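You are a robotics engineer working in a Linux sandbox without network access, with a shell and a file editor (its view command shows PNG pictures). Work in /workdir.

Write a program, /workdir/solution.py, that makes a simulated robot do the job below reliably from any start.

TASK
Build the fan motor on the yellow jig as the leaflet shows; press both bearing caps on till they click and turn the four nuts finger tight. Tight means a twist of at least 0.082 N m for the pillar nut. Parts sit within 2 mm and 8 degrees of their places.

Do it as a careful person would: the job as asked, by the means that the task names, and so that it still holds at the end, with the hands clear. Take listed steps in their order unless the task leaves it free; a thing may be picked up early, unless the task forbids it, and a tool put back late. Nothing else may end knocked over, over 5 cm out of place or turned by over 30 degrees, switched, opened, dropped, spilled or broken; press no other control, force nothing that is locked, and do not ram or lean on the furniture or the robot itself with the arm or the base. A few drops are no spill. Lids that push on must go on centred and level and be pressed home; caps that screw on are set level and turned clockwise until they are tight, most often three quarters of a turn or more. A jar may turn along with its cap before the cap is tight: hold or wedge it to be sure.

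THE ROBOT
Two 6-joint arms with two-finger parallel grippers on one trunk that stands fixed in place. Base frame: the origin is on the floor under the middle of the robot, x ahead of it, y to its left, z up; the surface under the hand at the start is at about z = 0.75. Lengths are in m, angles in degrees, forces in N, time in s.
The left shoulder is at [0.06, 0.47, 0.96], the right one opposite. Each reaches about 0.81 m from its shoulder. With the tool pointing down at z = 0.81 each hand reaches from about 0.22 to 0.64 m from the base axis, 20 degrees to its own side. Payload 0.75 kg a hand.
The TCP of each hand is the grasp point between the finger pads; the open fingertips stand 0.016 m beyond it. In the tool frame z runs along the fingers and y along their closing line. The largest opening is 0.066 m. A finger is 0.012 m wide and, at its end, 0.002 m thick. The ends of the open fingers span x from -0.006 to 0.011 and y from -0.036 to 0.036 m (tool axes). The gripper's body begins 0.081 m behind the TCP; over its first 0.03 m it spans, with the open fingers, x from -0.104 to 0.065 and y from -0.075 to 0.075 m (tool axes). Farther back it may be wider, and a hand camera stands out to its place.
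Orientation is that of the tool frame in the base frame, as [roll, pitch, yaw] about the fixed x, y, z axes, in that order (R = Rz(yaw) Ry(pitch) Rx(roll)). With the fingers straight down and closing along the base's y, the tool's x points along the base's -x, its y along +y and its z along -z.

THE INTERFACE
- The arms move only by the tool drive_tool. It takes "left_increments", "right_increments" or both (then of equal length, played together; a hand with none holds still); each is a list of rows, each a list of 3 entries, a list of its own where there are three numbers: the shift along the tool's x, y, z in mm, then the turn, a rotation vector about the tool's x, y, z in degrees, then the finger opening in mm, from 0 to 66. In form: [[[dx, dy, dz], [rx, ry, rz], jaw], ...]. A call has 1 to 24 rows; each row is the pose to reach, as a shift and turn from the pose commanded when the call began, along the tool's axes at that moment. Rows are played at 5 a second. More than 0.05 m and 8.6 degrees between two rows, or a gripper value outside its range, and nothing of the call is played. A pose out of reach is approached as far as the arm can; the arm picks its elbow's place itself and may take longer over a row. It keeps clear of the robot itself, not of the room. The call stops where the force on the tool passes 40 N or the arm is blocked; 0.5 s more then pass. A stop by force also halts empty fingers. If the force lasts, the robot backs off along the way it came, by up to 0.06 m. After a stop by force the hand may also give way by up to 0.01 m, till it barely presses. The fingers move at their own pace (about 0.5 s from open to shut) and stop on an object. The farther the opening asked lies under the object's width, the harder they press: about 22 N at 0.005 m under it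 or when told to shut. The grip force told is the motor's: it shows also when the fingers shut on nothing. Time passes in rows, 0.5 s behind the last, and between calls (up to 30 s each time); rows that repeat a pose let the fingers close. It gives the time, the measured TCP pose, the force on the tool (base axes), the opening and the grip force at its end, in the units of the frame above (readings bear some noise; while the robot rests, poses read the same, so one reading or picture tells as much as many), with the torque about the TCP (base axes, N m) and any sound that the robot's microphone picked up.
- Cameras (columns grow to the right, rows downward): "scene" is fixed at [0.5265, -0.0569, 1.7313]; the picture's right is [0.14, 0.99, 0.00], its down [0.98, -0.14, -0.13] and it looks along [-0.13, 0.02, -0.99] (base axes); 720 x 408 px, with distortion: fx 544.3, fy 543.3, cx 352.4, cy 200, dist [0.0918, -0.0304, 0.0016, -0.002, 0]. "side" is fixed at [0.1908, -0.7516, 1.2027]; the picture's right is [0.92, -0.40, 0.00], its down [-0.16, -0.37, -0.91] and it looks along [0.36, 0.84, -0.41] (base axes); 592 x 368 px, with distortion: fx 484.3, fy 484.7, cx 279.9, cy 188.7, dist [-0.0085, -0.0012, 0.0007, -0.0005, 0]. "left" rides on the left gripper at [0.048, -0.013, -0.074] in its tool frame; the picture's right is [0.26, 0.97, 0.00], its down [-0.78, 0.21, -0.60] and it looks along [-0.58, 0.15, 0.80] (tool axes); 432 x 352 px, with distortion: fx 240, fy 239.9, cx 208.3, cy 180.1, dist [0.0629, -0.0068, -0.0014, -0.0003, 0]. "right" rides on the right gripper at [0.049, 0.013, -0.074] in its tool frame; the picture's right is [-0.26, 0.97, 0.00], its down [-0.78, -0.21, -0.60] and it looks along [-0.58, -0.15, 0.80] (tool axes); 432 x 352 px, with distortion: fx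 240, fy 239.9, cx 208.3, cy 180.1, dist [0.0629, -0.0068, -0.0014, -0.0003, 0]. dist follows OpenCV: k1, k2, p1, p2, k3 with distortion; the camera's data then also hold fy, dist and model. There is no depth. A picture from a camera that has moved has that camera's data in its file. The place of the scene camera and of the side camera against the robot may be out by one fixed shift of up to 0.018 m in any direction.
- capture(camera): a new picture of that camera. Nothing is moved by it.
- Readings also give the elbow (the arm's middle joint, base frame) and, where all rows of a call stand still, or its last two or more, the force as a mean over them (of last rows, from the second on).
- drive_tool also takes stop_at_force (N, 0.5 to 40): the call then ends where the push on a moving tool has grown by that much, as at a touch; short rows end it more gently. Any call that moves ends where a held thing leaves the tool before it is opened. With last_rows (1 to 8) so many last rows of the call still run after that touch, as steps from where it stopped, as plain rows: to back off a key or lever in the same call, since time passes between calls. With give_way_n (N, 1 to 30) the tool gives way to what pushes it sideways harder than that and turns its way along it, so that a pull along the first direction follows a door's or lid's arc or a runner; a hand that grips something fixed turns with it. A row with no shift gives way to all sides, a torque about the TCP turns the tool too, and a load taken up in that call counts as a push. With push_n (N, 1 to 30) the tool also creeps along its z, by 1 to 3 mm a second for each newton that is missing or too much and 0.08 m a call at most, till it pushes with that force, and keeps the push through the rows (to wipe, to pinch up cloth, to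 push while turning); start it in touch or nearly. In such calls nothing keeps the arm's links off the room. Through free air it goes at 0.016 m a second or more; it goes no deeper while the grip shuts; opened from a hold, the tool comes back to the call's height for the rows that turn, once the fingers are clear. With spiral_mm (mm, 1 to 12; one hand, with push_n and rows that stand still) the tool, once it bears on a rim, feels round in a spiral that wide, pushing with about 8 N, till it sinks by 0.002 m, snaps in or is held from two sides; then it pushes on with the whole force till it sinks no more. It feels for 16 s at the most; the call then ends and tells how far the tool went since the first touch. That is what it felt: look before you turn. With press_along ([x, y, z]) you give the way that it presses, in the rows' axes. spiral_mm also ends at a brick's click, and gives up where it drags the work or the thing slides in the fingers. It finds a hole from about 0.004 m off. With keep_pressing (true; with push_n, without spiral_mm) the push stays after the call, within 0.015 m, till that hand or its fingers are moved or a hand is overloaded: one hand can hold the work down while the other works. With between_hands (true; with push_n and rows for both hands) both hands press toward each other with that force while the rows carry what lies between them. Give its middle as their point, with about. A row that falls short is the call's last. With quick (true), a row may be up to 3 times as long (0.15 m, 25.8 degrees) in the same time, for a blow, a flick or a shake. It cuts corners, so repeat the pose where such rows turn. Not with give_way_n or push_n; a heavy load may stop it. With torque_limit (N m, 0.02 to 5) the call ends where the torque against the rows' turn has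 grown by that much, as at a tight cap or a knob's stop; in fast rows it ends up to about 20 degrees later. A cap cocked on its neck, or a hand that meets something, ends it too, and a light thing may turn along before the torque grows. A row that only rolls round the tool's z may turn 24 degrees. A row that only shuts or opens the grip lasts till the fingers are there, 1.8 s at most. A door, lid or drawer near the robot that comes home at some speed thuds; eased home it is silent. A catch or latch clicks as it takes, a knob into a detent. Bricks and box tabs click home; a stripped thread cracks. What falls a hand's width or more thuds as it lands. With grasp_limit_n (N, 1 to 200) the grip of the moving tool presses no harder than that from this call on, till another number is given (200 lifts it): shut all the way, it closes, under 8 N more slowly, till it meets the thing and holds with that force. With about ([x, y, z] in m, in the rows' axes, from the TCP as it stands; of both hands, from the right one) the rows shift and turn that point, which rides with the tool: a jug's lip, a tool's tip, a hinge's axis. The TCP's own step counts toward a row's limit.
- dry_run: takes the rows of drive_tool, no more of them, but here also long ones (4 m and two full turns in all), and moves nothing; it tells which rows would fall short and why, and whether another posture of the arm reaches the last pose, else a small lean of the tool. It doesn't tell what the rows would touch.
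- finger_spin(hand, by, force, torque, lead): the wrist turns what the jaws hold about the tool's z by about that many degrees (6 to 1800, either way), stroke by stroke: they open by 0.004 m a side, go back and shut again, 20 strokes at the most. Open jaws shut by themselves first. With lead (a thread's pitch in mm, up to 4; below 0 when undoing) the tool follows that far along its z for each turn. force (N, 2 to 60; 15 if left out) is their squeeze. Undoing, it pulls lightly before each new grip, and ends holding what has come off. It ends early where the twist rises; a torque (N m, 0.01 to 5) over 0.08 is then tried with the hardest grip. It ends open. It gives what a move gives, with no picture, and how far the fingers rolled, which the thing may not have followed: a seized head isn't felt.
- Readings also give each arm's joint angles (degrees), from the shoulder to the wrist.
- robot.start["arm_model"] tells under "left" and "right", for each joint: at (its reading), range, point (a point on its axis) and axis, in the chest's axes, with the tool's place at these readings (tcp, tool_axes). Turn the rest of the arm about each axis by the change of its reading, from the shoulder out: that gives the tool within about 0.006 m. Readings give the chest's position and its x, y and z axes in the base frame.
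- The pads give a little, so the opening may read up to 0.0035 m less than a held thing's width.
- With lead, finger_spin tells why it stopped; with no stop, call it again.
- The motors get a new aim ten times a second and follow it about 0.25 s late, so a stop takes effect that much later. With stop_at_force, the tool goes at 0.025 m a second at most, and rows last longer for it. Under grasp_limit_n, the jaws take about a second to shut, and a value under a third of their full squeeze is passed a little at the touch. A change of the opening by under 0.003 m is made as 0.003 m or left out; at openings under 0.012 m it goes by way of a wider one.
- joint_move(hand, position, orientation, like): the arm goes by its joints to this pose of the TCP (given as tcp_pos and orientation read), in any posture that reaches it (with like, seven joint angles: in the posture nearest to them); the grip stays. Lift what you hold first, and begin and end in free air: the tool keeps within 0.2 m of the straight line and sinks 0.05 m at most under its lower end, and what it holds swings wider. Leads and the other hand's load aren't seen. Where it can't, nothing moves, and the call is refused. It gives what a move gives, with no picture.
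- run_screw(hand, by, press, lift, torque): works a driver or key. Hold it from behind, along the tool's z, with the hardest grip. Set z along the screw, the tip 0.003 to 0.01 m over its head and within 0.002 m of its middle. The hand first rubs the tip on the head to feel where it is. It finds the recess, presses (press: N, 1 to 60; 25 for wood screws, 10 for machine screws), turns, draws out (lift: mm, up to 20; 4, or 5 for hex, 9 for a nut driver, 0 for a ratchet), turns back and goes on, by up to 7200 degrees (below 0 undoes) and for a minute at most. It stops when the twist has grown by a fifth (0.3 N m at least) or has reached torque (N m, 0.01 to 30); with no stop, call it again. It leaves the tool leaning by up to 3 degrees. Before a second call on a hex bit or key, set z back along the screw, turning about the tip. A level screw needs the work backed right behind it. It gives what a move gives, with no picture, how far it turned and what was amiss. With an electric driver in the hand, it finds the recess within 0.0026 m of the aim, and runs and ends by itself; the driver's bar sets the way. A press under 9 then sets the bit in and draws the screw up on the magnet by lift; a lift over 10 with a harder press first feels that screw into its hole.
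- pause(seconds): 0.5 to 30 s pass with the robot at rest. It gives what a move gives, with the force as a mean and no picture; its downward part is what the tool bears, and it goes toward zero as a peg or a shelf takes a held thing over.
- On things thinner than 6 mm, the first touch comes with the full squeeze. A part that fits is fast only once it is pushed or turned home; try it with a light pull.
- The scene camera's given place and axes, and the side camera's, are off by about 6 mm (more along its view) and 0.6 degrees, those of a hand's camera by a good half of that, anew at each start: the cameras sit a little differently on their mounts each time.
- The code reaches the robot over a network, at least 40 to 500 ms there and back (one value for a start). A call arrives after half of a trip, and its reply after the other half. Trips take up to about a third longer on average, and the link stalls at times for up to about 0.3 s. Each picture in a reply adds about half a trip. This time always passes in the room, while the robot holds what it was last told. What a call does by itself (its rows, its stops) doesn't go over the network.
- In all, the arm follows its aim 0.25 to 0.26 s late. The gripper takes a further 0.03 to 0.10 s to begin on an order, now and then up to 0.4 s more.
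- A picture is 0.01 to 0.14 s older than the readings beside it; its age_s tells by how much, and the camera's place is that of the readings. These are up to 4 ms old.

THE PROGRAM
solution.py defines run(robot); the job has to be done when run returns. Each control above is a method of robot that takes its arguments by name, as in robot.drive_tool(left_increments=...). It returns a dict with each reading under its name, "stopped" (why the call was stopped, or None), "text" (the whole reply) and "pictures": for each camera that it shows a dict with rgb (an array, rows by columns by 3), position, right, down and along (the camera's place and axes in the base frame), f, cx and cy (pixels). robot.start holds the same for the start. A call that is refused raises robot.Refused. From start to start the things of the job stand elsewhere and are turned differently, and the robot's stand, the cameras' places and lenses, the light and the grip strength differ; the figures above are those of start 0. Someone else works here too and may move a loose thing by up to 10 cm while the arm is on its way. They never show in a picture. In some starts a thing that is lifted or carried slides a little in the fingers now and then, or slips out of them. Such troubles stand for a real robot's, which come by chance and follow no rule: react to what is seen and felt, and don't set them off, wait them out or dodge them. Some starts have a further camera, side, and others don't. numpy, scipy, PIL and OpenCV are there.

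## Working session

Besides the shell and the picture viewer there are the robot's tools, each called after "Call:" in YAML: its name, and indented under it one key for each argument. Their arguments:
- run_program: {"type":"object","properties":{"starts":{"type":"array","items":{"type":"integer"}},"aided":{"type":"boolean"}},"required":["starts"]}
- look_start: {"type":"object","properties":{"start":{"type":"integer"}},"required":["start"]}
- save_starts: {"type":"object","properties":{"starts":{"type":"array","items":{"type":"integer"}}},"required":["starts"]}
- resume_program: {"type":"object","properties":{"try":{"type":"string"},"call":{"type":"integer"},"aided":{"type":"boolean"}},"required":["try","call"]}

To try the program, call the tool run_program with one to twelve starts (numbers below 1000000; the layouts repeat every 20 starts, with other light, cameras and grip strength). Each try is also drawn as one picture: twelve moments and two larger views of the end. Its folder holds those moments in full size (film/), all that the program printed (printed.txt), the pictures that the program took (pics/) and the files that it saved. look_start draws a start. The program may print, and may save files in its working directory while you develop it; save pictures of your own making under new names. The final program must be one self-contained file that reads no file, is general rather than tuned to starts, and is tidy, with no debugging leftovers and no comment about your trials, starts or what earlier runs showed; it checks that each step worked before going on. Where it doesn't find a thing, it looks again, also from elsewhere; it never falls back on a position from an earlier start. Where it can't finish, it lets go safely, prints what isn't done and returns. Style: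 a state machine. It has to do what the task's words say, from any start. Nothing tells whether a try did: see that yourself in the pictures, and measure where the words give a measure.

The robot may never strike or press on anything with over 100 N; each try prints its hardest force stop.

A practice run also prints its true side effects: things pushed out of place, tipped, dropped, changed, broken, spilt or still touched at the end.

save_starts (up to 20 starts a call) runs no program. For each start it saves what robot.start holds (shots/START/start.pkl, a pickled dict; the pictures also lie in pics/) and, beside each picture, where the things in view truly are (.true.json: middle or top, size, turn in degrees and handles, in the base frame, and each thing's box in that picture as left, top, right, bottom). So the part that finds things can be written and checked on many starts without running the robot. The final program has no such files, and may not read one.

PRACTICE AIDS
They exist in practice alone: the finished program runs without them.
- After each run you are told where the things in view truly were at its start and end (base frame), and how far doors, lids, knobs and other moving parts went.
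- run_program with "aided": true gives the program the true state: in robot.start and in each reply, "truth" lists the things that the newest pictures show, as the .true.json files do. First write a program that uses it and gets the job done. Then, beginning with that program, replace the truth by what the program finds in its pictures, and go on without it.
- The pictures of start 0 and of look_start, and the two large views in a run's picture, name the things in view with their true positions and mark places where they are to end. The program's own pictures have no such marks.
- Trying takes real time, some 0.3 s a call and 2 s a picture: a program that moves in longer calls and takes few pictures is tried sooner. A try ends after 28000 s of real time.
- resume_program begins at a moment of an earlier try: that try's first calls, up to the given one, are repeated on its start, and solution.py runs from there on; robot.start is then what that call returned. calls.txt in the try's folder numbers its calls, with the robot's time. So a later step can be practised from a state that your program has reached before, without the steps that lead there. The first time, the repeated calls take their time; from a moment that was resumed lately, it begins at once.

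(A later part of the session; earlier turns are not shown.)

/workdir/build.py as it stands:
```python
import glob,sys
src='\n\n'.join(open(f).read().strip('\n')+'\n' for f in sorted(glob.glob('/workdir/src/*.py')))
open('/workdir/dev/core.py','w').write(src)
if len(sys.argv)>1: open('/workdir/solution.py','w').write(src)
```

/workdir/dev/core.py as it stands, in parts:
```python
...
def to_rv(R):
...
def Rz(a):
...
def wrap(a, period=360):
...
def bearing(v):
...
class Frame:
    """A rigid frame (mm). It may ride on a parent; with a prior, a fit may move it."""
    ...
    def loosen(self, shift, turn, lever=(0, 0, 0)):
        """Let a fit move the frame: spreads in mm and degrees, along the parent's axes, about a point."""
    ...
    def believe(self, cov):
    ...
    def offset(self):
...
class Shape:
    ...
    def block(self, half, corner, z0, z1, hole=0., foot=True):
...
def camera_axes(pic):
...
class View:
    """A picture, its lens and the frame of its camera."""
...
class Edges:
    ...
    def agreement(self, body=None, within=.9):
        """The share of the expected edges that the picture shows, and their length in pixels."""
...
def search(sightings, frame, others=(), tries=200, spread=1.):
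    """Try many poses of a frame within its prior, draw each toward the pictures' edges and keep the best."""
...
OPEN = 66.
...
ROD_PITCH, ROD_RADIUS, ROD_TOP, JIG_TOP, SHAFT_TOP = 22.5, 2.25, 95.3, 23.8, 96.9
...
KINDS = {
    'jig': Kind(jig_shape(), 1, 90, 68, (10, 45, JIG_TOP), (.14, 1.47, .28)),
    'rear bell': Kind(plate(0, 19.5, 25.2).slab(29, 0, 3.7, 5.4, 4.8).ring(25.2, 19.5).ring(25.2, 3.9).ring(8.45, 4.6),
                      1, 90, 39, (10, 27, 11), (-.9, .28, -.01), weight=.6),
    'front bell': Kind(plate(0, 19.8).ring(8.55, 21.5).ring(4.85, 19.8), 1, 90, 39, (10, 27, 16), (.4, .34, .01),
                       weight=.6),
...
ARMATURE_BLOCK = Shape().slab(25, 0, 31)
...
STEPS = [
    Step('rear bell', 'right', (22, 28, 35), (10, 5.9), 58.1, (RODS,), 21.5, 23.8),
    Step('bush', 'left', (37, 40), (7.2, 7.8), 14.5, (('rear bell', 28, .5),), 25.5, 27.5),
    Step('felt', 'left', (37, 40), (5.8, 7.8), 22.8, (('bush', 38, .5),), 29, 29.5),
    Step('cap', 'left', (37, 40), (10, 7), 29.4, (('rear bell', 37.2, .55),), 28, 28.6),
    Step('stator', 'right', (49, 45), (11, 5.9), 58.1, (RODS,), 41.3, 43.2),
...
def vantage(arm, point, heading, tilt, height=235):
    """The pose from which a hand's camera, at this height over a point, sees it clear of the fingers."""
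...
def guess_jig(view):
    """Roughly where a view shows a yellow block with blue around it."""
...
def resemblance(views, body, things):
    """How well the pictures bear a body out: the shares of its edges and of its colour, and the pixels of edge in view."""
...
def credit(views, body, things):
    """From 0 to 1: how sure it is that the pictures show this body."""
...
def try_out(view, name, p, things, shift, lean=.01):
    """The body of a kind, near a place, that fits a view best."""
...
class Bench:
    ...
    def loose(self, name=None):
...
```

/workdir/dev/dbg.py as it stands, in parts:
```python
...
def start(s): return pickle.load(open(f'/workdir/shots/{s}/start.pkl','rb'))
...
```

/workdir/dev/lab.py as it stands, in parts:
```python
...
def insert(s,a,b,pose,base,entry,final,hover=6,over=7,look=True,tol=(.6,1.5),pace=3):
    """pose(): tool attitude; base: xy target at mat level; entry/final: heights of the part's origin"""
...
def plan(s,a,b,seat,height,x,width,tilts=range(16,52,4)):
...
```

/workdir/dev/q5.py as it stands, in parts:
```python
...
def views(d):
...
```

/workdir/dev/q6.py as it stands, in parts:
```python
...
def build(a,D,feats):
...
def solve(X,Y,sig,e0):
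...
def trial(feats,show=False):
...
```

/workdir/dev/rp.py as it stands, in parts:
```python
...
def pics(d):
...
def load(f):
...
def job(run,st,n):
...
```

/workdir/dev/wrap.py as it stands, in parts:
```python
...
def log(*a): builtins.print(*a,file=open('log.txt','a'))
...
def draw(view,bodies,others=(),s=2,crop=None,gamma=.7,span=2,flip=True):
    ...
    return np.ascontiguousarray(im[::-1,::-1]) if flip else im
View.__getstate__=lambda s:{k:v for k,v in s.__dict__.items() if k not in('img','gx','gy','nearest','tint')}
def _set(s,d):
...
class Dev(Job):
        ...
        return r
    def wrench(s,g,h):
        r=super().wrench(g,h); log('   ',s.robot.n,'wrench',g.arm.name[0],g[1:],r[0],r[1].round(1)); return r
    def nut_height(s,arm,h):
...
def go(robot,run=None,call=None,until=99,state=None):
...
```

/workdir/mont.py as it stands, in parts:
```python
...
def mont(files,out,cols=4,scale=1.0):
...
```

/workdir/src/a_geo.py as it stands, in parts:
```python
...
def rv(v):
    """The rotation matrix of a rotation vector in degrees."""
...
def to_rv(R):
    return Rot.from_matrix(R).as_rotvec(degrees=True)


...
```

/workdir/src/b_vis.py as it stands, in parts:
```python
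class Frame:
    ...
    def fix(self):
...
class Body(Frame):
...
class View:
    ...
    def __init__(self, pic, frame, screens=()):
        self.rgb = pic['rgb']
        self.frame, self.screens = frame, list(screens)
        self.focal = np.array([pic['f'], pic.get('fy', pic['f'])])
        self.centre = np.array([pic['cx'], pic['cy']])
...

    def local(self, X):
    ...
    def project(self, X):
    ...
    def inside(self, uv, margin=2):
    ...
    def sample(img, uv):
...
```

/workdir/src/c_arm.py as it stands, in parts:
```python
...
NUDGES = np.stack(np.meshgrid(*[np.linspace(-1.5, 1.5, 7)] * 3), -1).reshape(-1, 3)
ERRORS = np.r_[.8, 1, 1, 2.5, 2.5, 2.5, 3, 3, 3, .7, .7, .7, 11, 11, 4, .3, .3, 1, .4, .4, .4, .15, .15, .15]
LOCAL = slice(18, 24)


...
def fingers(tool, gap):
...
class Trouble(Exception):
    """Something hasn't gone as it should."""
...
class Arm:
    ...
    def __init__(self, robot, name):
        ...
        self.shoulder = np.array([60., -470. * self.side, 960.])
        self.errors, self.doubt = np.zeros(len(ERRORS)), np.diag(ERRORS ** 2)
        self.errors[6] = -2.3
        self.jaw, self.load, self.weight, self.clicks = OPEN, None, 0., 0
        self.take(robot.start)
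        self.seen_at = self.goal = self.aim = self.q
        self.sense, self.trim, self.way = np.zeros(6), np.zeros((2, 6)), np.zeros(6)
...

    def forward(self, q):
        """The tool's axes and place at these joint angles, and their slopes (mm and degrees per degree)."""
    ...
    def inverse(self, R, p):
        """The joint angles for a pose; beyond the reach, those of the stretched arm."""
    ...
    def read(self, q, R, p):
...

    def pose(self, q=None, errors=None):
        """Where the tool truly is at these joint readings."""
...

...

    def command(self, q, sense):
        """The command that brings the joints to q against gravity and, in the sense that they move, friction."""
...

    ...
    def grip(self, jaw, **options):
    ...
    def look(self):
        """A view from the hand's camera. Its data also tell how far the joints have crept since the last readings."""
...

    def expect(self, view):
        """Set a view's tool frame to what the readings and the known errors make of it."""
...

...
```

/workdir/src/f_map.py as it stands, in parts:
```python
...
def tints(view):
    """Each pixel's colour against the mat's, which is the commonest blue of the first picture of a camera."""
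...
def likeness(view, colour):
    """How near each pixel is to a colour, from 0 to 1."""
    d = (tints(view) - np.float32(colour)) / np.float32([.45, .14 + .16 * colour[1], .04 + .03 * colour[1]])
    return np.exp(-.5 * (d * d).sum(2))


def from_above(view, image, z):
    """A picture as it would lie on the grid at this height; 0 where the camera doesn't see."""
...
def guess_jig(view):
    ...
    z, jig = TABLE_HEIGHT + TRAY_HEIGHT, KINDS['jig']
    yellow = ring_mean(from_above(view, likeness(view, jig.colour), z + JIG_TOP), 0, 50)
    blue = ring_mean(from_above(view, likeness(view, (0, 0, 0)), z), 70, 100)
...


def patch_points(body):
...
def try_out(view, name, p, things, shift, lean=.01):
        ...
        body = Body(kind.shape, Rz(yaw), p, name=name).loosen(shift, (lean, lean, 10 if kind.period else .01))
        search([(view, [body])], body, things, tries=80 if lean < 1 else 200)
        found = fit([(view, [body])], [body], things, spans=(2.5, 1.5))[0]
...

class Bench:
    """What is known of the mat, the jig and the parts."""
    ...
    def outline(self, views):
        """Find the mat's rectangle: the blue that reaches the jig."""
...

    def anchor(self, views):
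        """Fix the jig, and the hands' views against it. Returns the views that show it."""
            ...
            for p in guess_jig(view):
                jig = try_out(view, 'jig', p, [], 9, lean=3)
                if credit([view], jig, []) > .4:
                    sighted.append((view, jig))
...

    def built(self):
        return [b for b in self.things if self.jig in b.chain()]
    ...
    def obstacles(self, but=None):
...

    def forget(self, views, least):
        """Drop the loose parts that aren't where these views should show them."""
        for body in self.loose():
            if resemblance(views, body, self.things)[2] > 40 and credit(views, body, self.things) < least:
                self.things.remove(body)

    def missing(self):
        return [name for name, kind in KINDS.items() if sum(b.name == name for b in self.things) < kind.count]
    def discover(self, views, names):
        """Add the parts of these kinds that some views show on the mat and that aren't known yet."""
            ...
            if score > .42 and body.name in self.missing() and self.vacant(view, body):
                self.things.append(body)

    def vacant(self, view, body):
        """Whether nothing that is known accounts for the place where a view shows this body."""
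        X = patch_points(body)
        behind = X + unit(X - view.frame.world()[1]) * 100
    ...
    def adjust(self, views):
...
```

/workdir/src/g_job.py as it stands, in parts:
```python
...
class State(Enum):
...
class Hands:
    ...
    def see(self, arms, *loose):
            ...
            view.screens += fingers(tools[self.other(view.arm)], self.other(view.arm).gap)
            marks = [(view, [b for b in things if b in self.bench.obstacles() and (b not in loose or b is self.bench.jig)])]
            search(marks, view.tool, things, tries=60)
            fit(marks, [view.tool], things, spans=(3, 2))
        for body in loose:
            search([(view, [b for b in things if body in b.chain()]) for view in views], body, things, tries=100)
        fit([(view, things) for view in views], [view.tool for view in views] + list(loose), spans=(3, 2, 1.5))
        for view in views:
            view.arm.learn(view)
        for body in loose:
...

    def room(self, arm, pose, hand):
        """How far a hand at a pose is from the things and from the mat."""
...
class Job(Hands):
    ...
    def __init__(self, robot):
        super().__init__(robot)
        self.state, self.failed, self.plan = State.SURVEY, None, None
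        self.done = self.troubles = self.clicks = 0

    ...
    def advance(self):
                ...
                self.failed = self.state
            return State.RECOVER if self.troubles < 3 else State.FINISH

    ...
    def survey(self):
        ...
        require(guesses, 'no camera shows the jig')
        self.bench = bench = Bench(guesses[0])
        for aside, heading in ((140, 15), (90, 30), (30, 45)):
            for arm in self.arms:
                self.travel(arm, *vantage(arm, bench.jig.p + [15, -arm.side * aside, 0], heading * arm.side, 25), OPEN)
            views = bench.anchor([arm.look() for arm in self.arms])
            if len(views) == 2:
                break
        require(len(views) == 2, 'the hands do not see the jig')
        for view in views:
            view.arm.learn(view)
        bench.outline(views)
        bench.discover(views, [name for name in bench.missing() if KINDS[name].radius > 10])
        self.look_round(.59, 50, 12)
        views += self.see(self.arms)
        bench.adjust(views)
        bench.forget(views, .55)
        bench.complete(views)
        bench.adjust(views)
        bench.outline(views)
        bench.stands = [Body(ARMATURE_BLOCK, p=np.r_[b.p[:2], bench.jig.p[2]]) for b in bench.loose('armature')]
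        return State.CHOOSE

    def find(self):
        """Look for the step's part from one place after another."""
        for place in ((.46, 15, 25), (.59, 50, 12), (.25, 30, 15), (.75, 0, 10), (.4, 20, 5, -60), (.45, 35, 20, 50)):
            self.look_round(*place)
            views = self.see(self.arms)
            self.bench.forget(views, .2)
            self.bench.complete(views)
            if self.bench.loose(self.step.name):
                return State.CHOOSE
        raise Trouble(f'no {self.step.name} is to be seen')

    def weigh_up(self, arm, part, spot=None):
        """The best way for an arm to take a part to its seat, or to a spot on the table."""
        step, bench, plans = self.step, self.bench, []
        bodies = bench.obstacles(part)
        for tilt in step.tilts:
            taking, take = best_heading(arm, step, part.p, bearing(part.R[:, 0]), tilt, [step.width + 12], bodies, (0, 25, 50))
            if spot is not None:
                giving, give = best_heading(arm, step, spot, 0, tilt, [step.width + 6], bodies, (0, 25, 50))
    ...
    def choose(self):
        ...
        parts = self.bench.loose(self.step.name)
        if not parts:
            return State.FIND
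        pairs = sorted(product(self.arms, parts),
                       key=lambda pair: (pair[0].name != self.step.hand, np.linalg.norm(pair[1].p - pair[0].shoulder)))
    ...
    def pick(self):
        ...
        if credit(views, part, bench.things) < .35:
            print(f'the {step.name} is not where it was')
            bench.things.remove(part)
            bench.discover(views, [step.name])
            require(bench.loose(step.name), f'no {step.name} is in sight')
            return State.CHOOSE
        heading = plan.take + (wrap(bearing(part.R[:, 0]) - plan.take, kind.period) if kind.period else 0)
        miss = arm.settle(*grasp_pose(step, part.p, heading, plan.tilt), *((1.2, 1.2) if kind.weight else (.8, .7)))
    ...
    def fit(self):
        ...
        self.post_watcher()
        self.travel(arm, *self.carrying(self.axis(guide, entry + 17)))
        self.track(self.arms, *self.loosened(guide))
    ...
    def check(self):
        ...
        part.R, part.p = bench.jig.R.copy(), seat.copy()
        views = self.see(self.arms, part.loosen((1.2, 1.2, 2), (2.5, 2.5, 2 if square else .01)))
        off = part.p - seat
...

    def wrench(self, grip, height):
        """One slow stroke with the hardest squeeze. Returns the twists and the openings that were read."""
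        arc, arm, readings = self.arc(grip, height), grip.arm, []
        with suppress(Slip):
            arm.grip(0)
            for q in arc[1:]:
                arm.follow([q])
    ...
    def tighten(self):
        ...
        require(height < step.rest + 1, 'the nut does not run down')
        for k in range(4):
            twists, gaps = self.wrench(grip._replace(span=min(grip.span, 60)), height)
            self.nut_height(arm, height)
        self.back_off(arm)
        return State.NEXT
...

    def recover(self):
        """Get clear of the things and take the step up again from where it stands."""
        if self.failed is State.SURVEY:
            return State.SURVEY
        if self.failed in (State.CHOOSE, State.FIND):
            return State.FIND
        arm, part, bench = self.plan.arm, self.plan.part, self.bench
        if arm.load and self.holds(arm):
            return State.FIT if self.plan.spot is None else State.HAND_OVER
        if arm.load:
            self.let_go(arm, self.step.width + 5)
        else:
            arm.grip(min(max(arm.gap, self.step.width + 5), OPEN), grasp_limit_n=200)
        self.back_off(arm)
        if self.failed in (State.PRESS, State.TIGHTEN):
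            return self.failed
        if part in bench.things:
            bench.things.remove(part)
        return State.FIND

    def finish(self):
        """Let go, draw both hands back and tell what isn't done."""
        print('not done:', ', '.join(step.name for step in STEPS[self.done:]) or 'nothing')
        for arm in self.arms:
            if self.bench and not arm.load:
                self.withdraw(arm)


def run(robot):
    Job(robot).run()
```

```bash
cd /workdir/dev; head -3 ../runs/046_start8/log.txt | cut -c1-200; head -3 ../runs/046_start44/log.txt | cut -c1-200; cat > q7.py <<'E'
from q6 import *
s=int(sys.argv[1]); d='/workdir/runs/044_start%d'%s
j0=pickle.load(open('/workdir/runs/046_start%d/job.pkl'%s,'rb')); D=pickle.load(open('/workdir/runs/046_start%d/ref.pkl'%s,'rb'))
a=j0.arms[0]; Dn=[x for x in D if x[0]=='left']; a.errors=np.zeros(24)
for it in range(3):
    X,Y=build(a,Dn,[]); a.errors[:18]+=solve(X,Y,ERRORS[:18],a.errors[:18])
print(a.errors)
j=pickle.load(open(d+'/st/11.pkl','rb')); 
# gauge between runs
G=j0.bench.jig.R@j.bench.jig.R.T
for b in j.bench.loose():
    p=G@(b.p-j.bench.jig.p)+j0.bench.jig.p; o=min(j0.bench.loose(b.name),key=lambda x:np.linalg.norm(x.p-p)); print(b.name,(p-o.p).round(1),end='; ')
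print()
T=j0.bench.things
for n,f in pics(d).items():
    if 'left' not in f or n>84: continue
    p=load(f); R=camera_axes(p)@a.told_mount[0].T; q=a.inverse(R,np.array(p['position'])*1000-R@a.told_mount[1])
    tool=Frame(*a.pose(q)).loosen(1.5,.4); v=View(p,Frame(a.mount.R,a.mount.p,tool),fingers(tool,66))
    search([(v,T)],tool,T,tries=200); e=fit([(v,T)],[tool],T,spans=(3,2,1.5))[0]; print(n,q.round(),'%.2f %d'%e.agreement(),tool.offset()*[1,1,1,57.3,57.3,57.3])
E
python3 q7.py 44; python3 q7.py 8
```

```text
    15 see l 0.84/1465 sur [1.4 3.1 1.1] 0.6 r 0.70/1087 sur [ 4.2 -5.9 -1.2] 0.7
    18 see l 0.79/1496 sur [ 2.7 -4.  -3.1] 0.3
    20 see l 0.79/1669 sur [ 0.8 -0.2 -0.2] 0.8
    11 see l 0.77/1556 sur [ 5.4  3.7 -4.3] 0.5 r 0.68/1102 sur [ 1.3 -8.5 -1.8] 0.8
    14 see l 0.72/1684 sur [-7.6 -1.3 -1.3] 0.7
    16 see l 0.72/1787 sur [-1.4 -2.3 -4.5] 0.2
[ 0.59 -0.01  0.16 -1.52 -0.8   3.43 -2.04  0.12  0.22 -0.06 -0.2  -0.27  5.63  6.6  -1.07  0.07  0.12 -0.92  0.    0.    0.    0.    0.    0.  ]
felt [-0.2  0.   0. ]; felt [0.3 0.1 0. ]; cap [-0.3  0.2  0. ]; cap [ 0.3 -0.1 -0. ]; rear bell [0.1 0.  0. ]; front bell [-0.1  0.1 -0. ]; armature [0.3 0.1 0. ]; stator [ 0.1 -0.2 -0. ]; nut [-0.5 -0.1 -0. ]; nut [-0.3 -0.4  0. ]; bush [-0.2  0.2 -0. ]; washer [-0.3  0.   0. ]; washer [-0.4 -0.1  0. ]; bush [0.2 0.1 0. ]; washer [-0.3 -0.1  0. ]; washer [-0.1  0.1 -0. ]; nut [-0.2 -0.3 -0. ]; nut [ 0.   0.1 -0. ]; 
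6 [ 56.  14.  96. -21.  51.  51.] 0.75 2148 [ 0.02 -0.03  1.36  0.14  0.33  0.26]
10 [ 34.  24.  83.   4.  62. -19.] 0.78 1813 [0.56 1.37 1.01 0.01 0.14 0.1 ]
13 [ 50.  44.  74. -22.  50.  60.] 0.72 2134 [ 0.66 -0.   -0.65  0.24 -0.15  0.15]
19 [ 49.  44.  73. -20.  51.  57.] 0.32 2273 [ 0.04  1.11 -0.95  0.09 -0.28 -0.16]
21 [ 64.  48.  71. -23.  55.  75.] 0.40 1609 [ 0.04  0.63 -0.74 -0.12 -0.15 -0.  ]
26 [ 66.  39.  72. -22.  63.  74.] 0.47 1512 [ 0.12  0.23 -0.08 -0.06  0.13  0.12]
40 [ 35.  -1. 120.  -4.  37.   7.] 0.48 1349 [-0.98  1.75  0.42  0.18 -0.12  0.01]
44 [ 35.  -1. 120.  -4.  37.   7.] 0.49 1341 [-1.12  1.77  0.55  0.21 -0.13  0.01]
48 [ 35.  -1. 120.  -4.  37.   7.] 0.48 1340 [-1.12  1.82  0.44  0.19 -0.14 -0.  ]
58 [ 35.  -2. 120.  -4.  37.   7.] 0.49 1343 [-0.69  1.78  0.42  0.19 -0.11  0.05]
65 [ 35.  -2. 120.  -4.  37.   7.] 0.48 1354 [-0.77  1.77  0.26  0.18 -0.16  0.03]
68 [ 49.  32. 104. -57.  33.  94.] 0.47 1717 [-0.4   1.02  0.13 -0.16  0.08  0.1 ]
76 [ 49.  31. 105. -57.  33.  94.] 0.37 1709 [-0.07  1.54 -0.62 -0.08 -0.23 -0.07]
81 [49. 58. 50.  1. 34. -4.] 0.41 1799 [ 0.82 -0.12 -0.   -0.13 -0.01 -0.06]
[-0.63  0.21  0.17  2.75  3.16 -0.99 -2.86 -0.   -0.41 -0.   -0.13  0.08 -2.46 -0.87 -5.69 -0.07 -0.24  0.98  0.    0.    0.    0.    0.    0.  ]
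cap [-0.1 -0.1  0. ]; felt [  10.4 -536.7    0. ]; felt [ 8.9  1.9 -0. ]; rear bell [7.  1.5 0. ]; front bell [-0.1 -0.1 -0. ]; cap [ 8.9  0.8 -0. ]; armature [ 8.6 -0.8 -0. ]; stator [ 7.  -0.5  0. ]; spacer [ 9.9 -0.8 -0. ]; washer [-0.2 -0.2  0. ]; bush [ 0.  -0.3 -0. ]; nut [0.1 0.1 0. ]; washer [-0.   0.1  0. ]; washer [ 0.1 -0.3  0. ]; washer [-0.2 -0.2  0. ]; nut [ 0.2 -0.3  0. ]; nut [ 0.  -0.1  0. ]; bush [ 8.6  1.8 -0. ]; nut [0.6 0.  0. ]; 
6 [ 58.  19.  90. -21.  54.  53.] 0.82 1884 [-0.12 -0.6   0.35  0.08  0.15  0.14]
10 [ 32.  25.  81.   5.  59. -21.] 0.84 2056 [-0.14  0.85  0.58  0.01  0.24  0.05]
13 [ 51.  44.  74. -24.  46.  64.] 0.77 2203 [ 0.24 -0.32 -0.51  0.13 -0.02  0.04]
19 [ 52.  43.  74. -24.  47.  64.] 0.35 2234 [-0.23 -0.46 -0.4   0.03  0.06 -0.1 ]
21 [ 67.  48.  72. -27.  52.  81.] 0.44 1856 [ 0.75  0.41 -0.53 -0.02 -0.14 -0.06]
26 [ 69.  38.  73. -25.  59.  80.] 0.49 1610 [ 0.35  0.49 -0.01  0.03  0.06 -0.05]
40 [ 37.  -3. 122.  -7.  33.  11.] 0.57 1417 [-0.92 -0.22  0.98  0.01  0.15 -0.1 ]
44 [ 37.  -3. 122.  -7.  33.  11.] 0.57 1415 [-0.94 -0.29  0.82  0.02  0.11 -0.11]
48 [ 37.  -3. 122.  -7.  33.  11.] 0.57 1415 [-0.93 -0.22  1.02  0.02  0.19 -0.1 ]
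58 [ 37.  -3. 122.  -7.  33.  11.] 0.57 1412 [-0.78 -0.05  0.78  0.01  0.18 -0.1 ]
65 [ 37.  -3. 122.  -7.  33.  11.] 0.57 1416 [-1.   -0.12  0.56  0.03  0.07 -0.11]
68 [ 29.  31. 106.  57.  29. -99.] 0.47 2623 [ 0.02  1.15 -0.32 -0.03  0.24  0.04]
76 [ 30.  31. 106.  56.  30. -98.] 0.35 2660 [-0.7   0.63 -0.35  0.1   0.09  0.24]
81 [52. 57. 51. -5. 31.  4.] 0.44 1764 [ 0.18 -0.2  -0.08 -0.03  0.07 -0.21]
```

```bash
cd /workdir/dev; cat > q8.py <<'E'
from rp import *
class F2:
    Refused=RuntimeError
def first_views(d):
    s=int(d.split('start')[-1]); F2.start=pickle.load(open('/workdir/shots/%d/start.pkl'%s,'rb')); V=[]; P=pics(d)
    for n in('left','right'):
        a=Arm(F2,n); f=[f for k,f in sorted(P.items()) if n in f][0]; p=load(f)
        R=camera_axes(p)@a.told_mount[0].T; a.q=a.inverse(R,np.array(p['position'])*1000-R@a.told_mount[1])
        class Rb:
            def capture(s,camera): return {'pictures':{camera:p}}
        a.robot=Rb(); V.append(a.look())
    return V
if __name__=='__main__':
  ims=[]
  for d in sorted(glob.glob('/workdir/runs/04[46]_*')):
    o=d[-12:]
    for v in first_views(d):
        for p in guess_jig(v):
            t=time.time(); jig=try_out(v,'jig',p,[],9,lean=3); o+=' | %s %.2f %.2f %d d %s lean %s %.1fs'%(v.arm.name[0],*resemblance([v],jig,[]),(jig.p-p).round(),to_rv(jig.R).round(),time.time()-t)
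            if credit([v],jig,[])<.62: ims.append(draw(v,[jig]))
    print(o)
  import importlib; sys.path.insert(0,'/workdir'); from mont import mont; mont(ims[:4],'/workdir/v/a.png',2,.9)
E
python3 q8.py
```

```text
/044_start41 | l 0.86 0.89 442 d [22. -1.  6.] lean [-2. -1. -0.] 0.3s | r 0.37 0.86 453 d [18. -2.  5.] lean [ 2. -2.  4.] 0.2s
/044_start42 | l 0.86 0.92 439 d [ 29. -11.  -9.] lean [-1.  1.  5.] 0.2s | r 0.90 0.82 466 d [23. -1.  6.] lean [ 2. -2.  2.] 0.4s
/044_start43 | l 0.87 0.80 532 d [26. -6. -5.] lean [-3.  3.  1.] 0.2s | r 0.75 0.81 498 d [23. -0.  3.] lean [ 4. -0. -1.] 0.3s
/044_start44 | l 0.82 0.80 545 d [28. -9. -9.] lean [ 1. -0. 88.] 0.4s | r 0.90 0.90 423 d [28.  4.  3.] lean [ 0. -3.  2.] 0.2s
/044_start45 | l 0.85 0.86 454 d [ 31. -11.  -9.] lean [ 1. -2. 91.] 0.3s | r 0.76 0.82 564 d [24.  9. -9.] lean [ 3.  2. -4.] 0.2s
/044_start46 | l 0.84 0.83 373 d [26.  0.  4.] lean [-3. -3. -1.] 0.3s | r 0.84 0.92 481 d [25.  7. -1.] lean [ 2. -1.  0.] 0.2s
/044_start47 | l 0.80 0.81 616 d [21. -8. -9.] lean [0. 1. 3.] 0.3s | r 0.89 0.86 474 d [ 33.  13. -12.] lean [-1.  0.  1.] 0.2s
s/044_start8 | l 0.46 0.86 430 d [ 5.  1. 12.] lean [-4.  1. -3.] 0.2s | r 0.88 0.77 422 d [ 39.  18. -13.] lean [-5. -4.  6.] 0.2s
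/046_start42 | l 0.88 0.89 441 d [ 29. -11.  -9.] lean [-1.  1.  5.] 0.2s | r 0.90 0.83 469 d [24. -2.  6.] lean [ 2. -1.  2.] 0.3s
/046_start44 | l 0.79 0.81 546 d [28. -9. -9.] lean [ 1.  0. -2.] 0.3s | r 0.91 0.90 424 d [26.  4.  3.] lean [ 0. -3.  2.] 0.2s
/046_start47 | l 0.81 0.80 623 d [21. -8. -9.] lean [1. 1. 3.] 0.3s | r 0.87 0.86 477 d [ 33.  14. -12.] lean [-1.  0.  1.] 0.2s
s/046_start8 | l 0.38 0.86 405 d [14.  2. 13.] lean [-3.  1. -3.] 0.2s | r 0.90 0.77 432 d [ 39.  19. -14.] lean [-5. -3.  6.] 0.2s
```

View /workdir/v/a.png

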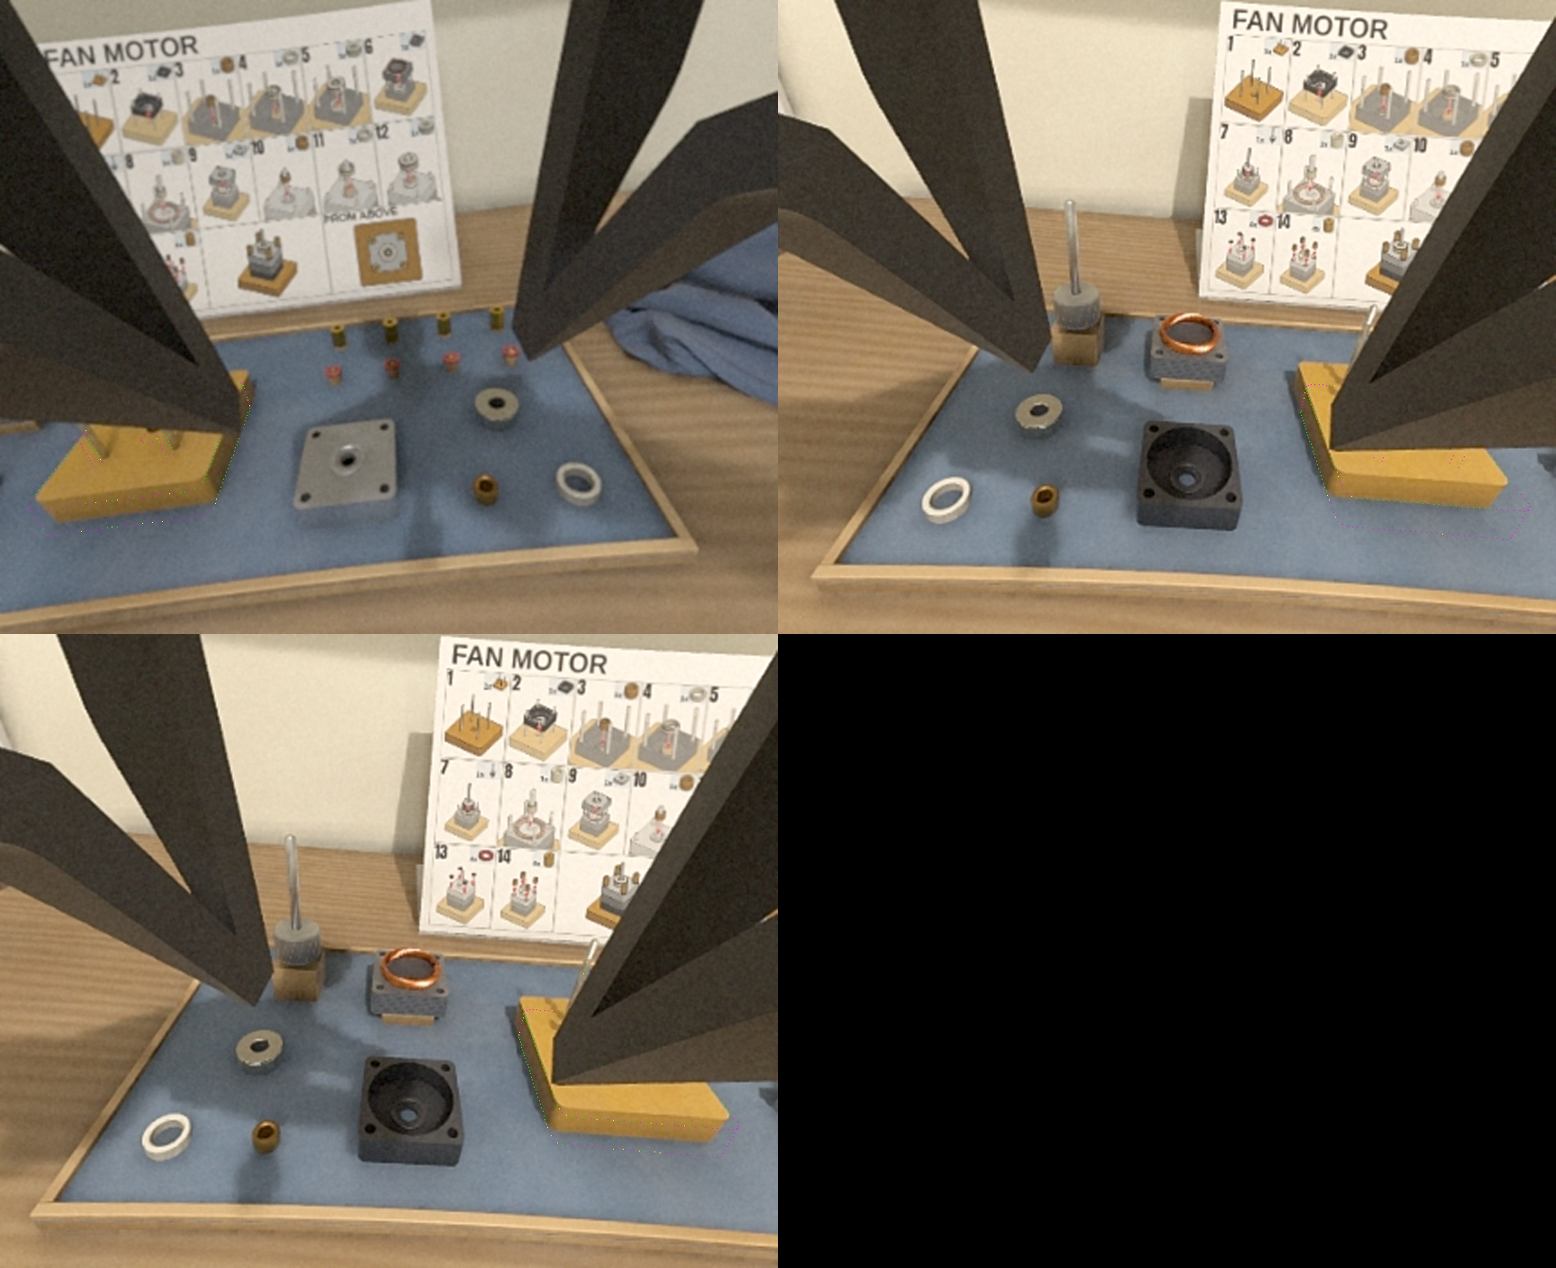

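```bash
cd /workdir; python3 - <<'E'
s=open('src/c_arm.py').read()
s=s.replace('''ERRORS = np.r_[.8, 1, 1, 2.5, 2.5, 2.5, 3, 3, 3, .7, .7, .7, 11, 11, 4, .3, .3, 1, .4, .4, .4, .15, .15, .15]
LOCAL = slice(18, 24)
''','''# The errors of an arm's readings: six joint offsets, then a shift and a turn at the tool, and the same at the bench.
USUAL_ERRORS = np.r_[[0] * 6, -2.45, [0] * 11]
ERROR_SPREAD = np.r_[.7, .3, .5, 2.5, 2.5, 2.5, .6, .6, .6, .3, .3, .3, 10, 10, 5, .3, .3, 2.5]
STRAY = np.diag(np.r_[[.5] * 3, [.15] * 3] ** 2)
PIVOT = np.array([500., 0., 760.])
TO_DEGREES = np.diag(np.r_[1, 1, 1, np.degrees([1, 1, 1])])
''')
s=s.replace('''        self.errors, self.doubt = np.zeros(len(ERRORS)), np.diag(ERRORS ** 2)
        self.errors[6] = -2.3
''','''        self.errors, self.doubt = USUAL_ERRORS, np.diag(ERROR_SPREAD ** 2)
        self.marks, self.stray = [], np.zeros(6)
''')
s=s.replace("self.seen_at = self.goal = self.aim = self.q","self.goal = self.aim = self.q")
a=s.index("    def pose(self, q=None, errors=None):"); b=s.index("    def command(self, q, sense):")
s=s[:a]+'''    def pose(self, q=None):
        """Where the tool truly is at these joint readings."""
        e, bench = self.errors, rv(self.errors[15:])
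        R, p, _ = self.forward((self.q if q is None else q) + e[:6])
        return (rv(self.stray[3:]) @ bench @ R @ rv(e[9:12]),
                bench @ (p + R @ e[6:9] - PIVOT) + PIVOT + e[12:15] + self.stray[:3])

    def joints(self, R, p):
        """The joint readings at which the tool truly has this pose."""
        e, bench = self.errors, rv(self.errors[15:])
        A = bench.T @ rv(self.stray[3:]).T @ R @ rv(e[9:12]).T
        return self.inverse(A, bench.T @ (p - PIVOT - e[12:15] - self.stray[:3]) + PIVOT - A @ e[6:9]) - e[:6]

    def slopes(self, q):
        """How the tool's true pose changes with each of the errors."""
        R, p, J = self.forward(q + self.errors[:6])
        none, one = np.zeros((3, 3)), np.eye(3)
        return np.c_[J, np.block([[R, none, one, np.radians(np.cross(one, p - PIVOT)).T], [none, R, none, one]])]

    def surprise(self, q, tool):
        """How far a tool frame that was seen lies from where the readings put it."""
        R, p = self.pose(q)
        return np.r_[tool.p - p, to_rv(tool.R @ R.T)]

'''+s[b:]
a=s.index("    def expect(self, view):")
s=s[:a]+'''    def expect(self, view, spread=1):
        """Set a view's tool frame to what the readings make of it, as loose as the arm's errors are unknown."""
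        slopes, keep = self.slopes(view.q), 0
        if self.marks:
            keep = np.exp(-np.linalg.norm(view.q - self.marks[-1][0]) / 60)
            slopes = slopes - keep * self.slopes(self.marks[-1][0])
        cov, to_radians = slopes @ self.doubt @ slopes.T + (1.25 - keep ** 2) * STRAY, np.linalg.inv(TO_DEGREES)
        view.tool.R, view.tool.p = self.pose(view.q)
        view.tool.believe(to_radians @ cov @ to_radians * spread ** 2)
        return view

    def learn(self, view):
        """Fit the errors to the poses that the camera has shown; what is left over at the newest is kept as well."""
        self.marks = [mark for mark in self.marks if np.linalg.norm(mark[0] - view.q) > 8][-24:] + [(view.q, view.tool)]
        self.stray = np.zeros(6)
        for leniency in (np.inf, 40, 20):
            H, g = np.diag(ERROR_SPREAD ** -2), (USUAL_ERRORS - self.errors) / ERROR_SPREAD ** 2
            for q, tool in self.marks:
                miss, slopes = self.surprise(q, tool), self.slopes(q)
                info = np.linalg.inv(TO_DEGREES @ tool.cov @ TO_DEGREES + STRAY)
                gain = slopes.T @ info / (1 + miss @ info @ miss / leniency)
                H, g = H + gain @ slopes, g + gain @ miss
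            self.doubt = np.linalg.inv(H)
            self.errors = self.errors + self.doubt @ g
        self.stray = self.surprise(view.q, view.tool)
'''
open('src/c_arm.py','w').write(s)
s=open('src/a_geo.py').read()
s=s.replace("    return Rot.from_matrix(R).as_rotvec(degrees=True)","    return Rot.from_matrix(R).as_rotvec(degrees=True)")
open('src/a_geo.py','w').write(s)

s=open('src/f_map.py').read()
s=s.replace("likeness(view, jig.colour), z + JIG_TOP), 0, 50)","likeness(view, jig.colour), z + JIG_TOP / 3), 0, 50)")
s=s.replace("tries=80 if lean < 1 else 200","tries=80 if lean < 1 else 400")
s=s.replace("""jig = try_out(view, 'jig', p, [], 9, lean=3)
                if credit([view], jig, []) > .4:""","""jig = try_out(view, 'jig', p, [], 13, lean=3.5)
                if credit([view], jig, []) > .6:""")
open('src/f_map.py','w').write(s)

s=open('src/g_job.py').read()
s=s.replace('''            marks = [(view, [b for b in things if b in self.bench.obstacles() and (b not in loose or b is self.bench.jig)])]
            search(marks, view.tool, things, tries=60)
            fit(marks, [view.tool], things, spans=(3, 2))
''','''            self.register(view, [b for b in things if b in self.bench.obstacles() and (b not in loose or b is self.bench.jig)])
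''')
s=s.replace('''    def room(self, arm, pose, hand):''','''    def register(self, view, landmarks):
        """Find a view's place among some landmarks; if it fits badly where it should be, also farther off."""
        trials = []
        for spread in (1, 4):
            search([(view, landmarks)], view.arm.expect(view, spread).tool, self.bench.things, tries=60 * spread)
            share = fit([(view, landmarks)], [view.tool], self.bench.things, spans=(3, 2))[0].agreement()[0]
            trials.append((share - .02 * spread, view.tool.R, view.tool.p, view.tool.prior))
            if share > .6:
                break
        _, view.tool.R, view.tool.p, view.tool.prior = max(trials, key=lambda trial: trial[0])

    def room(self, arm, pose, hand):''')
s=s.replace("self.travel(arm, *self.carrying(self.axis(guide, entry + 17)))","self.travel(arm, *self.carrying(self.axis(guide, max(entry, ROD_TOP) + 17)))")
s=s.replace('''        bench.complete(views)
        bench.adjust(views)
        bench.outline(views)
''','''        bench.complete(views)
        bench.adjust(views)
        for view in views[-2:]:
            view.arm.learn(view)
        bench.outline(views)
''')
open('src/g_job.py','w').write(s)
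E
python3 build.py; cd dev; sed -i "s/try_out(v,'jig',p,\[\],9,lean=3)/try_out(v,'jig',p,[],13,lean=3.5)/; s/; mont(ims.*//" q8.py; python3 q8.py
```

```text
/044_start41 | l 0.88 0.88 438 d [11. 19.  5.] lean [-3.  1. 90.] 0.3s | r 0.82 0.85 401 d [ 13. -20.   7.] lean [ 1. -4.  4.] 0.3s
/044_start42 | l 0.89 0.92 433 d [18.  1. -9.] lean [-1.  1.  5.] 0.3s | r 0.88 0.82 465 d [ 11. -15.   5.] lean [ 2. -2.  2.] 0.3s
/044_start43 | l 0.89 0.81 531 d [16.  5. -6.] lean [-4.  4.  1.] 0.3s | r 0.80 0.82 495 d [ 11. -12.   1.] lean [ 4.  0. -0.] 0.3s
/044_start44 | l 0.85 0.80 543 d [ 17.   2. -10.] lean [ 1. -0. 88.] 0.3s | r 0.89 0.89 423 d [ 20. -10.   3.] lean [ 0. -3.  2.] 0.3s
/044_start45 | l 0.85 0.85 451 d [ 21.   2. -10.] lean [ 0. -2. 91.] 0.3s | r 0.88 0.84 564 d [ 14.   1. -13.] lean [ 3.  4. -4.] 0.3s
/044_start46 | l 0.88 0.83 374 d [12. 18.  2.] lean [-5.  1. 89.] 0.2s | r 0.85 0.92 481 d [12. -0. -2.] lean [ 2. -1.  0.] 0.3s
/044_start47 | l 0.83 0.81 617 d [ 10.   1. -10.] lean [0. 1. 3.] 0.4s | r 0.89 0.86 474 d [ 24.   0. -13.] lean [-1. -0.  1.] 0.3s
s/044_start8 | l 0.71 0.92 315 d [33.  5. -0.] lean [ 1. -3.  1.] 0.2s | r 0.90 0.76 419 d [ 31.   7. -17.] lean [-4. -3.  7.] 0.3s
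/046_start42 | l 0.88 0.89 439 d [ 18.   0. -10.] lean [-1.  1.  5.] 0.3s | r 0.89 0.83 468 d [ 11. -15.   5.] lean [ 2. -2.  2.] 0.3s
/046_start44 | l 0.86 0.81 543 d [ 19.   2. -10.] lean [ 1. -0. 88.] 0.3s | r 0.90 0.90 423 d [16. -8.  3.] lean [ 0. -3.  2.] 0.3s
/046_start47 | l 0.81 0.80 619 d [10.  2. -9.] lean [ 1.  0. 93.] 0.3s | r 0.88 0.86 476 d [ 24.   0. -13.] lean [-1.  1. 91.] 0.3s
s/046_start8 | l 0.90 0.88 423 d [17. 26. 18.] lean [-5. -1. 88.] 0.2s | r 0.89 0.76 424 d [ 29.   6. -17.] lean [-4. -3.  7.] 0.3s
```

```bash
cd /workdir; python3 - <<'E'
s=open('src/f_map.py').read()
a=s.index("    def anchor(self, views):"); b=s.index("    def built(self):")
s=s[:a]+'''    def anchor(self, views, jigs):
        """Fix the jig between the places where the hands' views have it, and the views against it."""
        self.jig.p = np.r_[np.mean([jig.p[:2] for jig in jigs], axis=0), self.jig.p[2]]
        self.jig.R = Rz(wrap(bearing(jigs[0].R[:, 0]), 90))
        for view, jig in zip(views, jigs):
            turn = self.jig.R @ Rz(90 * round((bearing(jig.R[:, 0]) - bearing(self.jig.R[:, 0])) / 90)) @ jig.R.T
            view.tool.R, view.tool.p = turn @ view.tool.R, turn @ (view.tool.p - jig.p) + self.jig.p
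        self.jig.loosen((40, 40, 5), (.01, .01, 20))
        fit([(view, [self.jig]) for view in views], [self.jig] + [view.tool for view in views], spans=(3, 3, 2, 1.5))
        self.jig.fix()

'''+s[b:]
s=s.replace('''    def missing(self):''','''    def notice_gaps(self, views):
        """Drop the loose parts in whose place these views show the bare mat."""
        for body, view in product(self.loose(), views):
            X = patch_points(body)
            if body in self.things and view.inside(view.project(X)).all() and view.local(X)[:, 2].min() > 30:
                bare = view.sample(likeness(view, (0, 0, 0)), view.project(X))
                if np.mean(bare > .5) > .7 and resemblance([view], body, self.things)[0] < .3:
                    print(f'a {body.name} has been moved')
                    self.things.remove(body)

    def missing(self):''')
s=s.replace('''                self.things.append(body)

    def vacant''','''                self.things.append(body)
                if body.name == 'armature':
                    self.stands.append(Body(ARMATURE_BLOCK, p=np.r_[body.p[:2], z]))

    def vacant''')
s=s.replace('''    """How near each pixel is to a colour, from 0 to 1."""
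    d = (tints(view) - np.float32(colour)) / np.float32([.45, .14 + .16 * colour[1], .04 + .03 * colour[1]])
    return np.exp(-.5 * (d * d).sum(2))
''','''    """How near each pixel is to a colour, from 0 to 1."""
    if colour not in view.likenesses:
        d = (tints(view) - np.float32(colour)) / np.float32([.45, .14 + .16 * colour[1], .04 + .03 * colour[1]])
        view.likenesses[colour] = np.exp(-.5 * (d * d).sum(2))
    return view.likenesses[colour]
''')
open('src/f_map.py','w').write(s)

s=open('src/b_vis.py').read()
s=s.replace("        self.frame, self.screens = frame, list(screens)\n","        self.frame, self.screens, self.likenesses = frame, list(screens), {}\n")
open('src/b_vis.py','w').write(s)

s=open('src/g_job.py').read()
a=s.index("        self.bench = bench = Bench(guesses[0])"); b=s.index("    def weigh_up(self")
s=s[:a]+'''        self.bench = bench = Bench(guesses[0])
        views, jigs = zip(*[self.sight_jig(arm) for arm in self.arms])
        bench.anchor(views, jigs)
        for view in views:
            view.arm.learn(view)
        views = list(views) + self.see(self.arms)
        bench.outline(views)
        bench.discover(views, [name for name in bench.missing() if KINDS[name].radius > 10])
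        bench.adjust(views)
        self.look_round(.59, 50, 12)
        views += self.see(self.arms)
        bench.adjust(views)
        bench.forget(views, .55)
        bench.complete(views)
        bench.adjust(views)
        bench.outline(views)
        for view in views[-2:]:
            view.arm.learn(view)
        return State.CHOOSE

    def sight_jig(self, arm):
        """A hand's first view of the jig, and the jig as it shows there. The hand ends over its own side of the mat."""
        middle = self.bench.jig.p
        for aside, heading in ((30, 30), (0, 45), (70, 15)):
            self.travel(arm, *vantage(arm, middle + [25, -arm.side * aside, 0], heading * arm.side, 25), OPEN)
            view = arm.look()
            for p in guess_jig(view):
                jig = try_out(view, 'jig', p, [], 13, lean=3.5)
                if credit([view], jig, []) > .65:
                    self.travel(arm, *vantage(arm, middle + [25, -arm.side * 140, 0], 15 * arm.side, 25), OPEN)
                    return view, jig
        raise Trouble(f'the {arm.name} hand does not see the jig')

    def find(self):
        """Look for the missing parts from one place after another."""
        for place in ((.46, 15, 25), (.59, 50, 12), (.25, 30, 15), (.75, 0, 10), (.4, 20, 5, -60), (.45, 35, 20, 50)):
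            self.look_round(*place)
            self.bench.complete(self.see(self.arms))
            if not self.bench.missing():
                break
        self.unseen = self.bench.missing()
        require(self.bench.loose(self.step.name), f'no {self.step.name} is to be seen')
        return State.CHOOSE

'''+s[b:]
s=s.replace('''        if not parts:
            return State.FIND
''','''        if not parts or set(self.bench.missing()) - set(self.unseen):
            return State.FIND
''')
s=s.replace("        self.state, self.failed, self.plan = State.SURVEY, None, None\n","        self.state, self.failed, self.plan, self.unseen = State.SURVEY, None, None, []\n")
s=s.replace('''        for body in loose:
            body.fix()
        return views
''','''        for body in loose:
            body.fix()
        self.bench.notice_gaps(views)
        return views
''')
s=s.replace('''            print(f'the {step.name} is not where it was')
            bench.things.remove(part)
            bench.discover(views, [step.name])
            require(bench.loose(step.name), f'no {step.name} is in sight')
            return State.CHOOSE
''','''            bench.drop(part)
            bench.discover(views, [step.name])
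            raise Trouble(f'the {step.name} is not where it was')
''')
s=s.replace('''    def wrench(self, grip, height):
        """One slow stroke with the hardest squeeze. Returns the twists and the openings that were read."""''','''    def wrench(self, grip, height, jaw):
        """One slow stroke with the fingers told to shut this far. Returns the twists and the openings that were read."""''')
s=s.replace('''        with suppress(Slip):
            arm.grip(0)
''','''        with suppress(Slip):
            arm.grip(jaw)
''')
s=s.replace('''        for k in range(4):
            twists, gaps = self.wrench(grip._replace(span=min(grip.span, 60)), height)
            self.nut_height(arm, height)
''','''        grip = grip._replace(span=min(grip.span, 60))
        self.wrench(grip, height, step.width + 8)
        for k in range(3):
            twists, gaps = self.wrench(grip, height, 0)
            self.nut_height(arm, height)
''')
s=s.replace("return State.RECOVER if self.troubles < 3 else State.FINISH","return State.RECOVER if self.troubles < 5 else State.FINISH")
a=s.index("    def recover(self):"); b=s.index("def run(robot):")
s=s[:a]+'''    def recover(self):
        """Get clear of the things and take the step up again from where it stands."""
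        if self.failed in (State.SURVEY, State.CHOOSE, State.FIND):
            return State.SURVEY if self.failed is State.SURVEY else State.FIND
        arm, part, bench = self.plan.arm, self.plan.part, self.bench
        if arm.load and self.holds(arm):
            return State.FIT if self.plan.spot is None else State.HAND_OVER
        if arm.load:
            self.let_go(arm, self.step.width + 5)
        else:
            arm.grip(min(max(arm.gap, self.step.width + 5), OPEN), grasp_limit_n=200)
        self.back_off(arm)
        if self.failed in (State.PRESS, State.TIGHTEN):
            return self.failed
        bench.drop(part)
        return State.CHOOSE

    def finish(self):
        """Set down what is held, draw both hands back and tell what isn't done."""
        print('not done:', ', '.join(step.name for step in STEPS[self.done:]) or 'nothing')
        for arm in self.arms:
            if arm.load:
                self.set_down(self.table_spot())
        for arm in self.arms if self.bench else ():
            self.withdraw(arm)


'''+s[b:]
s=s.replace("views = self.see(self.arms, part.loosen((1.2, 1.2, 2), (2.5, 2.5, 2 if square else .01)))","views = self.see(self.arms, part.loosen((1.2, 1.2, 2), (2.5, 2.5, 2 if square else .01)))")
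open('src/g_job.py','w').write(s)
s=open('src/f_map.py').read()
s=s.replace('''    def forget(self, views, least):''','''    def drop(self, body):
        self.things = [b for b in self.things if b is not body]

    def forget(self, views, least):''')
s=s.replace('''< least:
                self.things.remove(body)''','''< least:
                self.drop(body)''').replace('''has been moved')
                    self.things.remove(body)''','''has been moved')
                    self.drop(body)''')
open('src/f_map.py','w').write(s)
s=open('dev/wrap.py').read()
s=s.replace("('img','gx','gy','nearest','tint')","('img','gx','gy','nearest','tint','likenesses')")
s=s.replace("""    def wrench(s,g,h):
        r=super().wrench(g,h); log('   ',s.robot.n,'wrench',g.arm.name[0],g[1:],r[0],r[1].round(1)); return r""","""    def wrench(s,g,h,jaw):
        r=super().wrench(g,h,jaw); log('   ',s.robot.n,'wrench',g.arm.name[0],jaw,np.round(g[1:]),r[0],r[1].round(1)); return r""")
open('dev/wrap.py','w').write(s)
E
python3 build.py; cat > solution.py <<'E'
import sys; sys.path.insert(0,'/workdir/dev')
from wrap import go
def run(robot): go(robot,until=2)
E
cd dev; python3 -c "import wrap"; grep -n "things.remove" ../src/*.py
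```

```text
../src/g_job.py:521:        bench.things.remove(nut)
```

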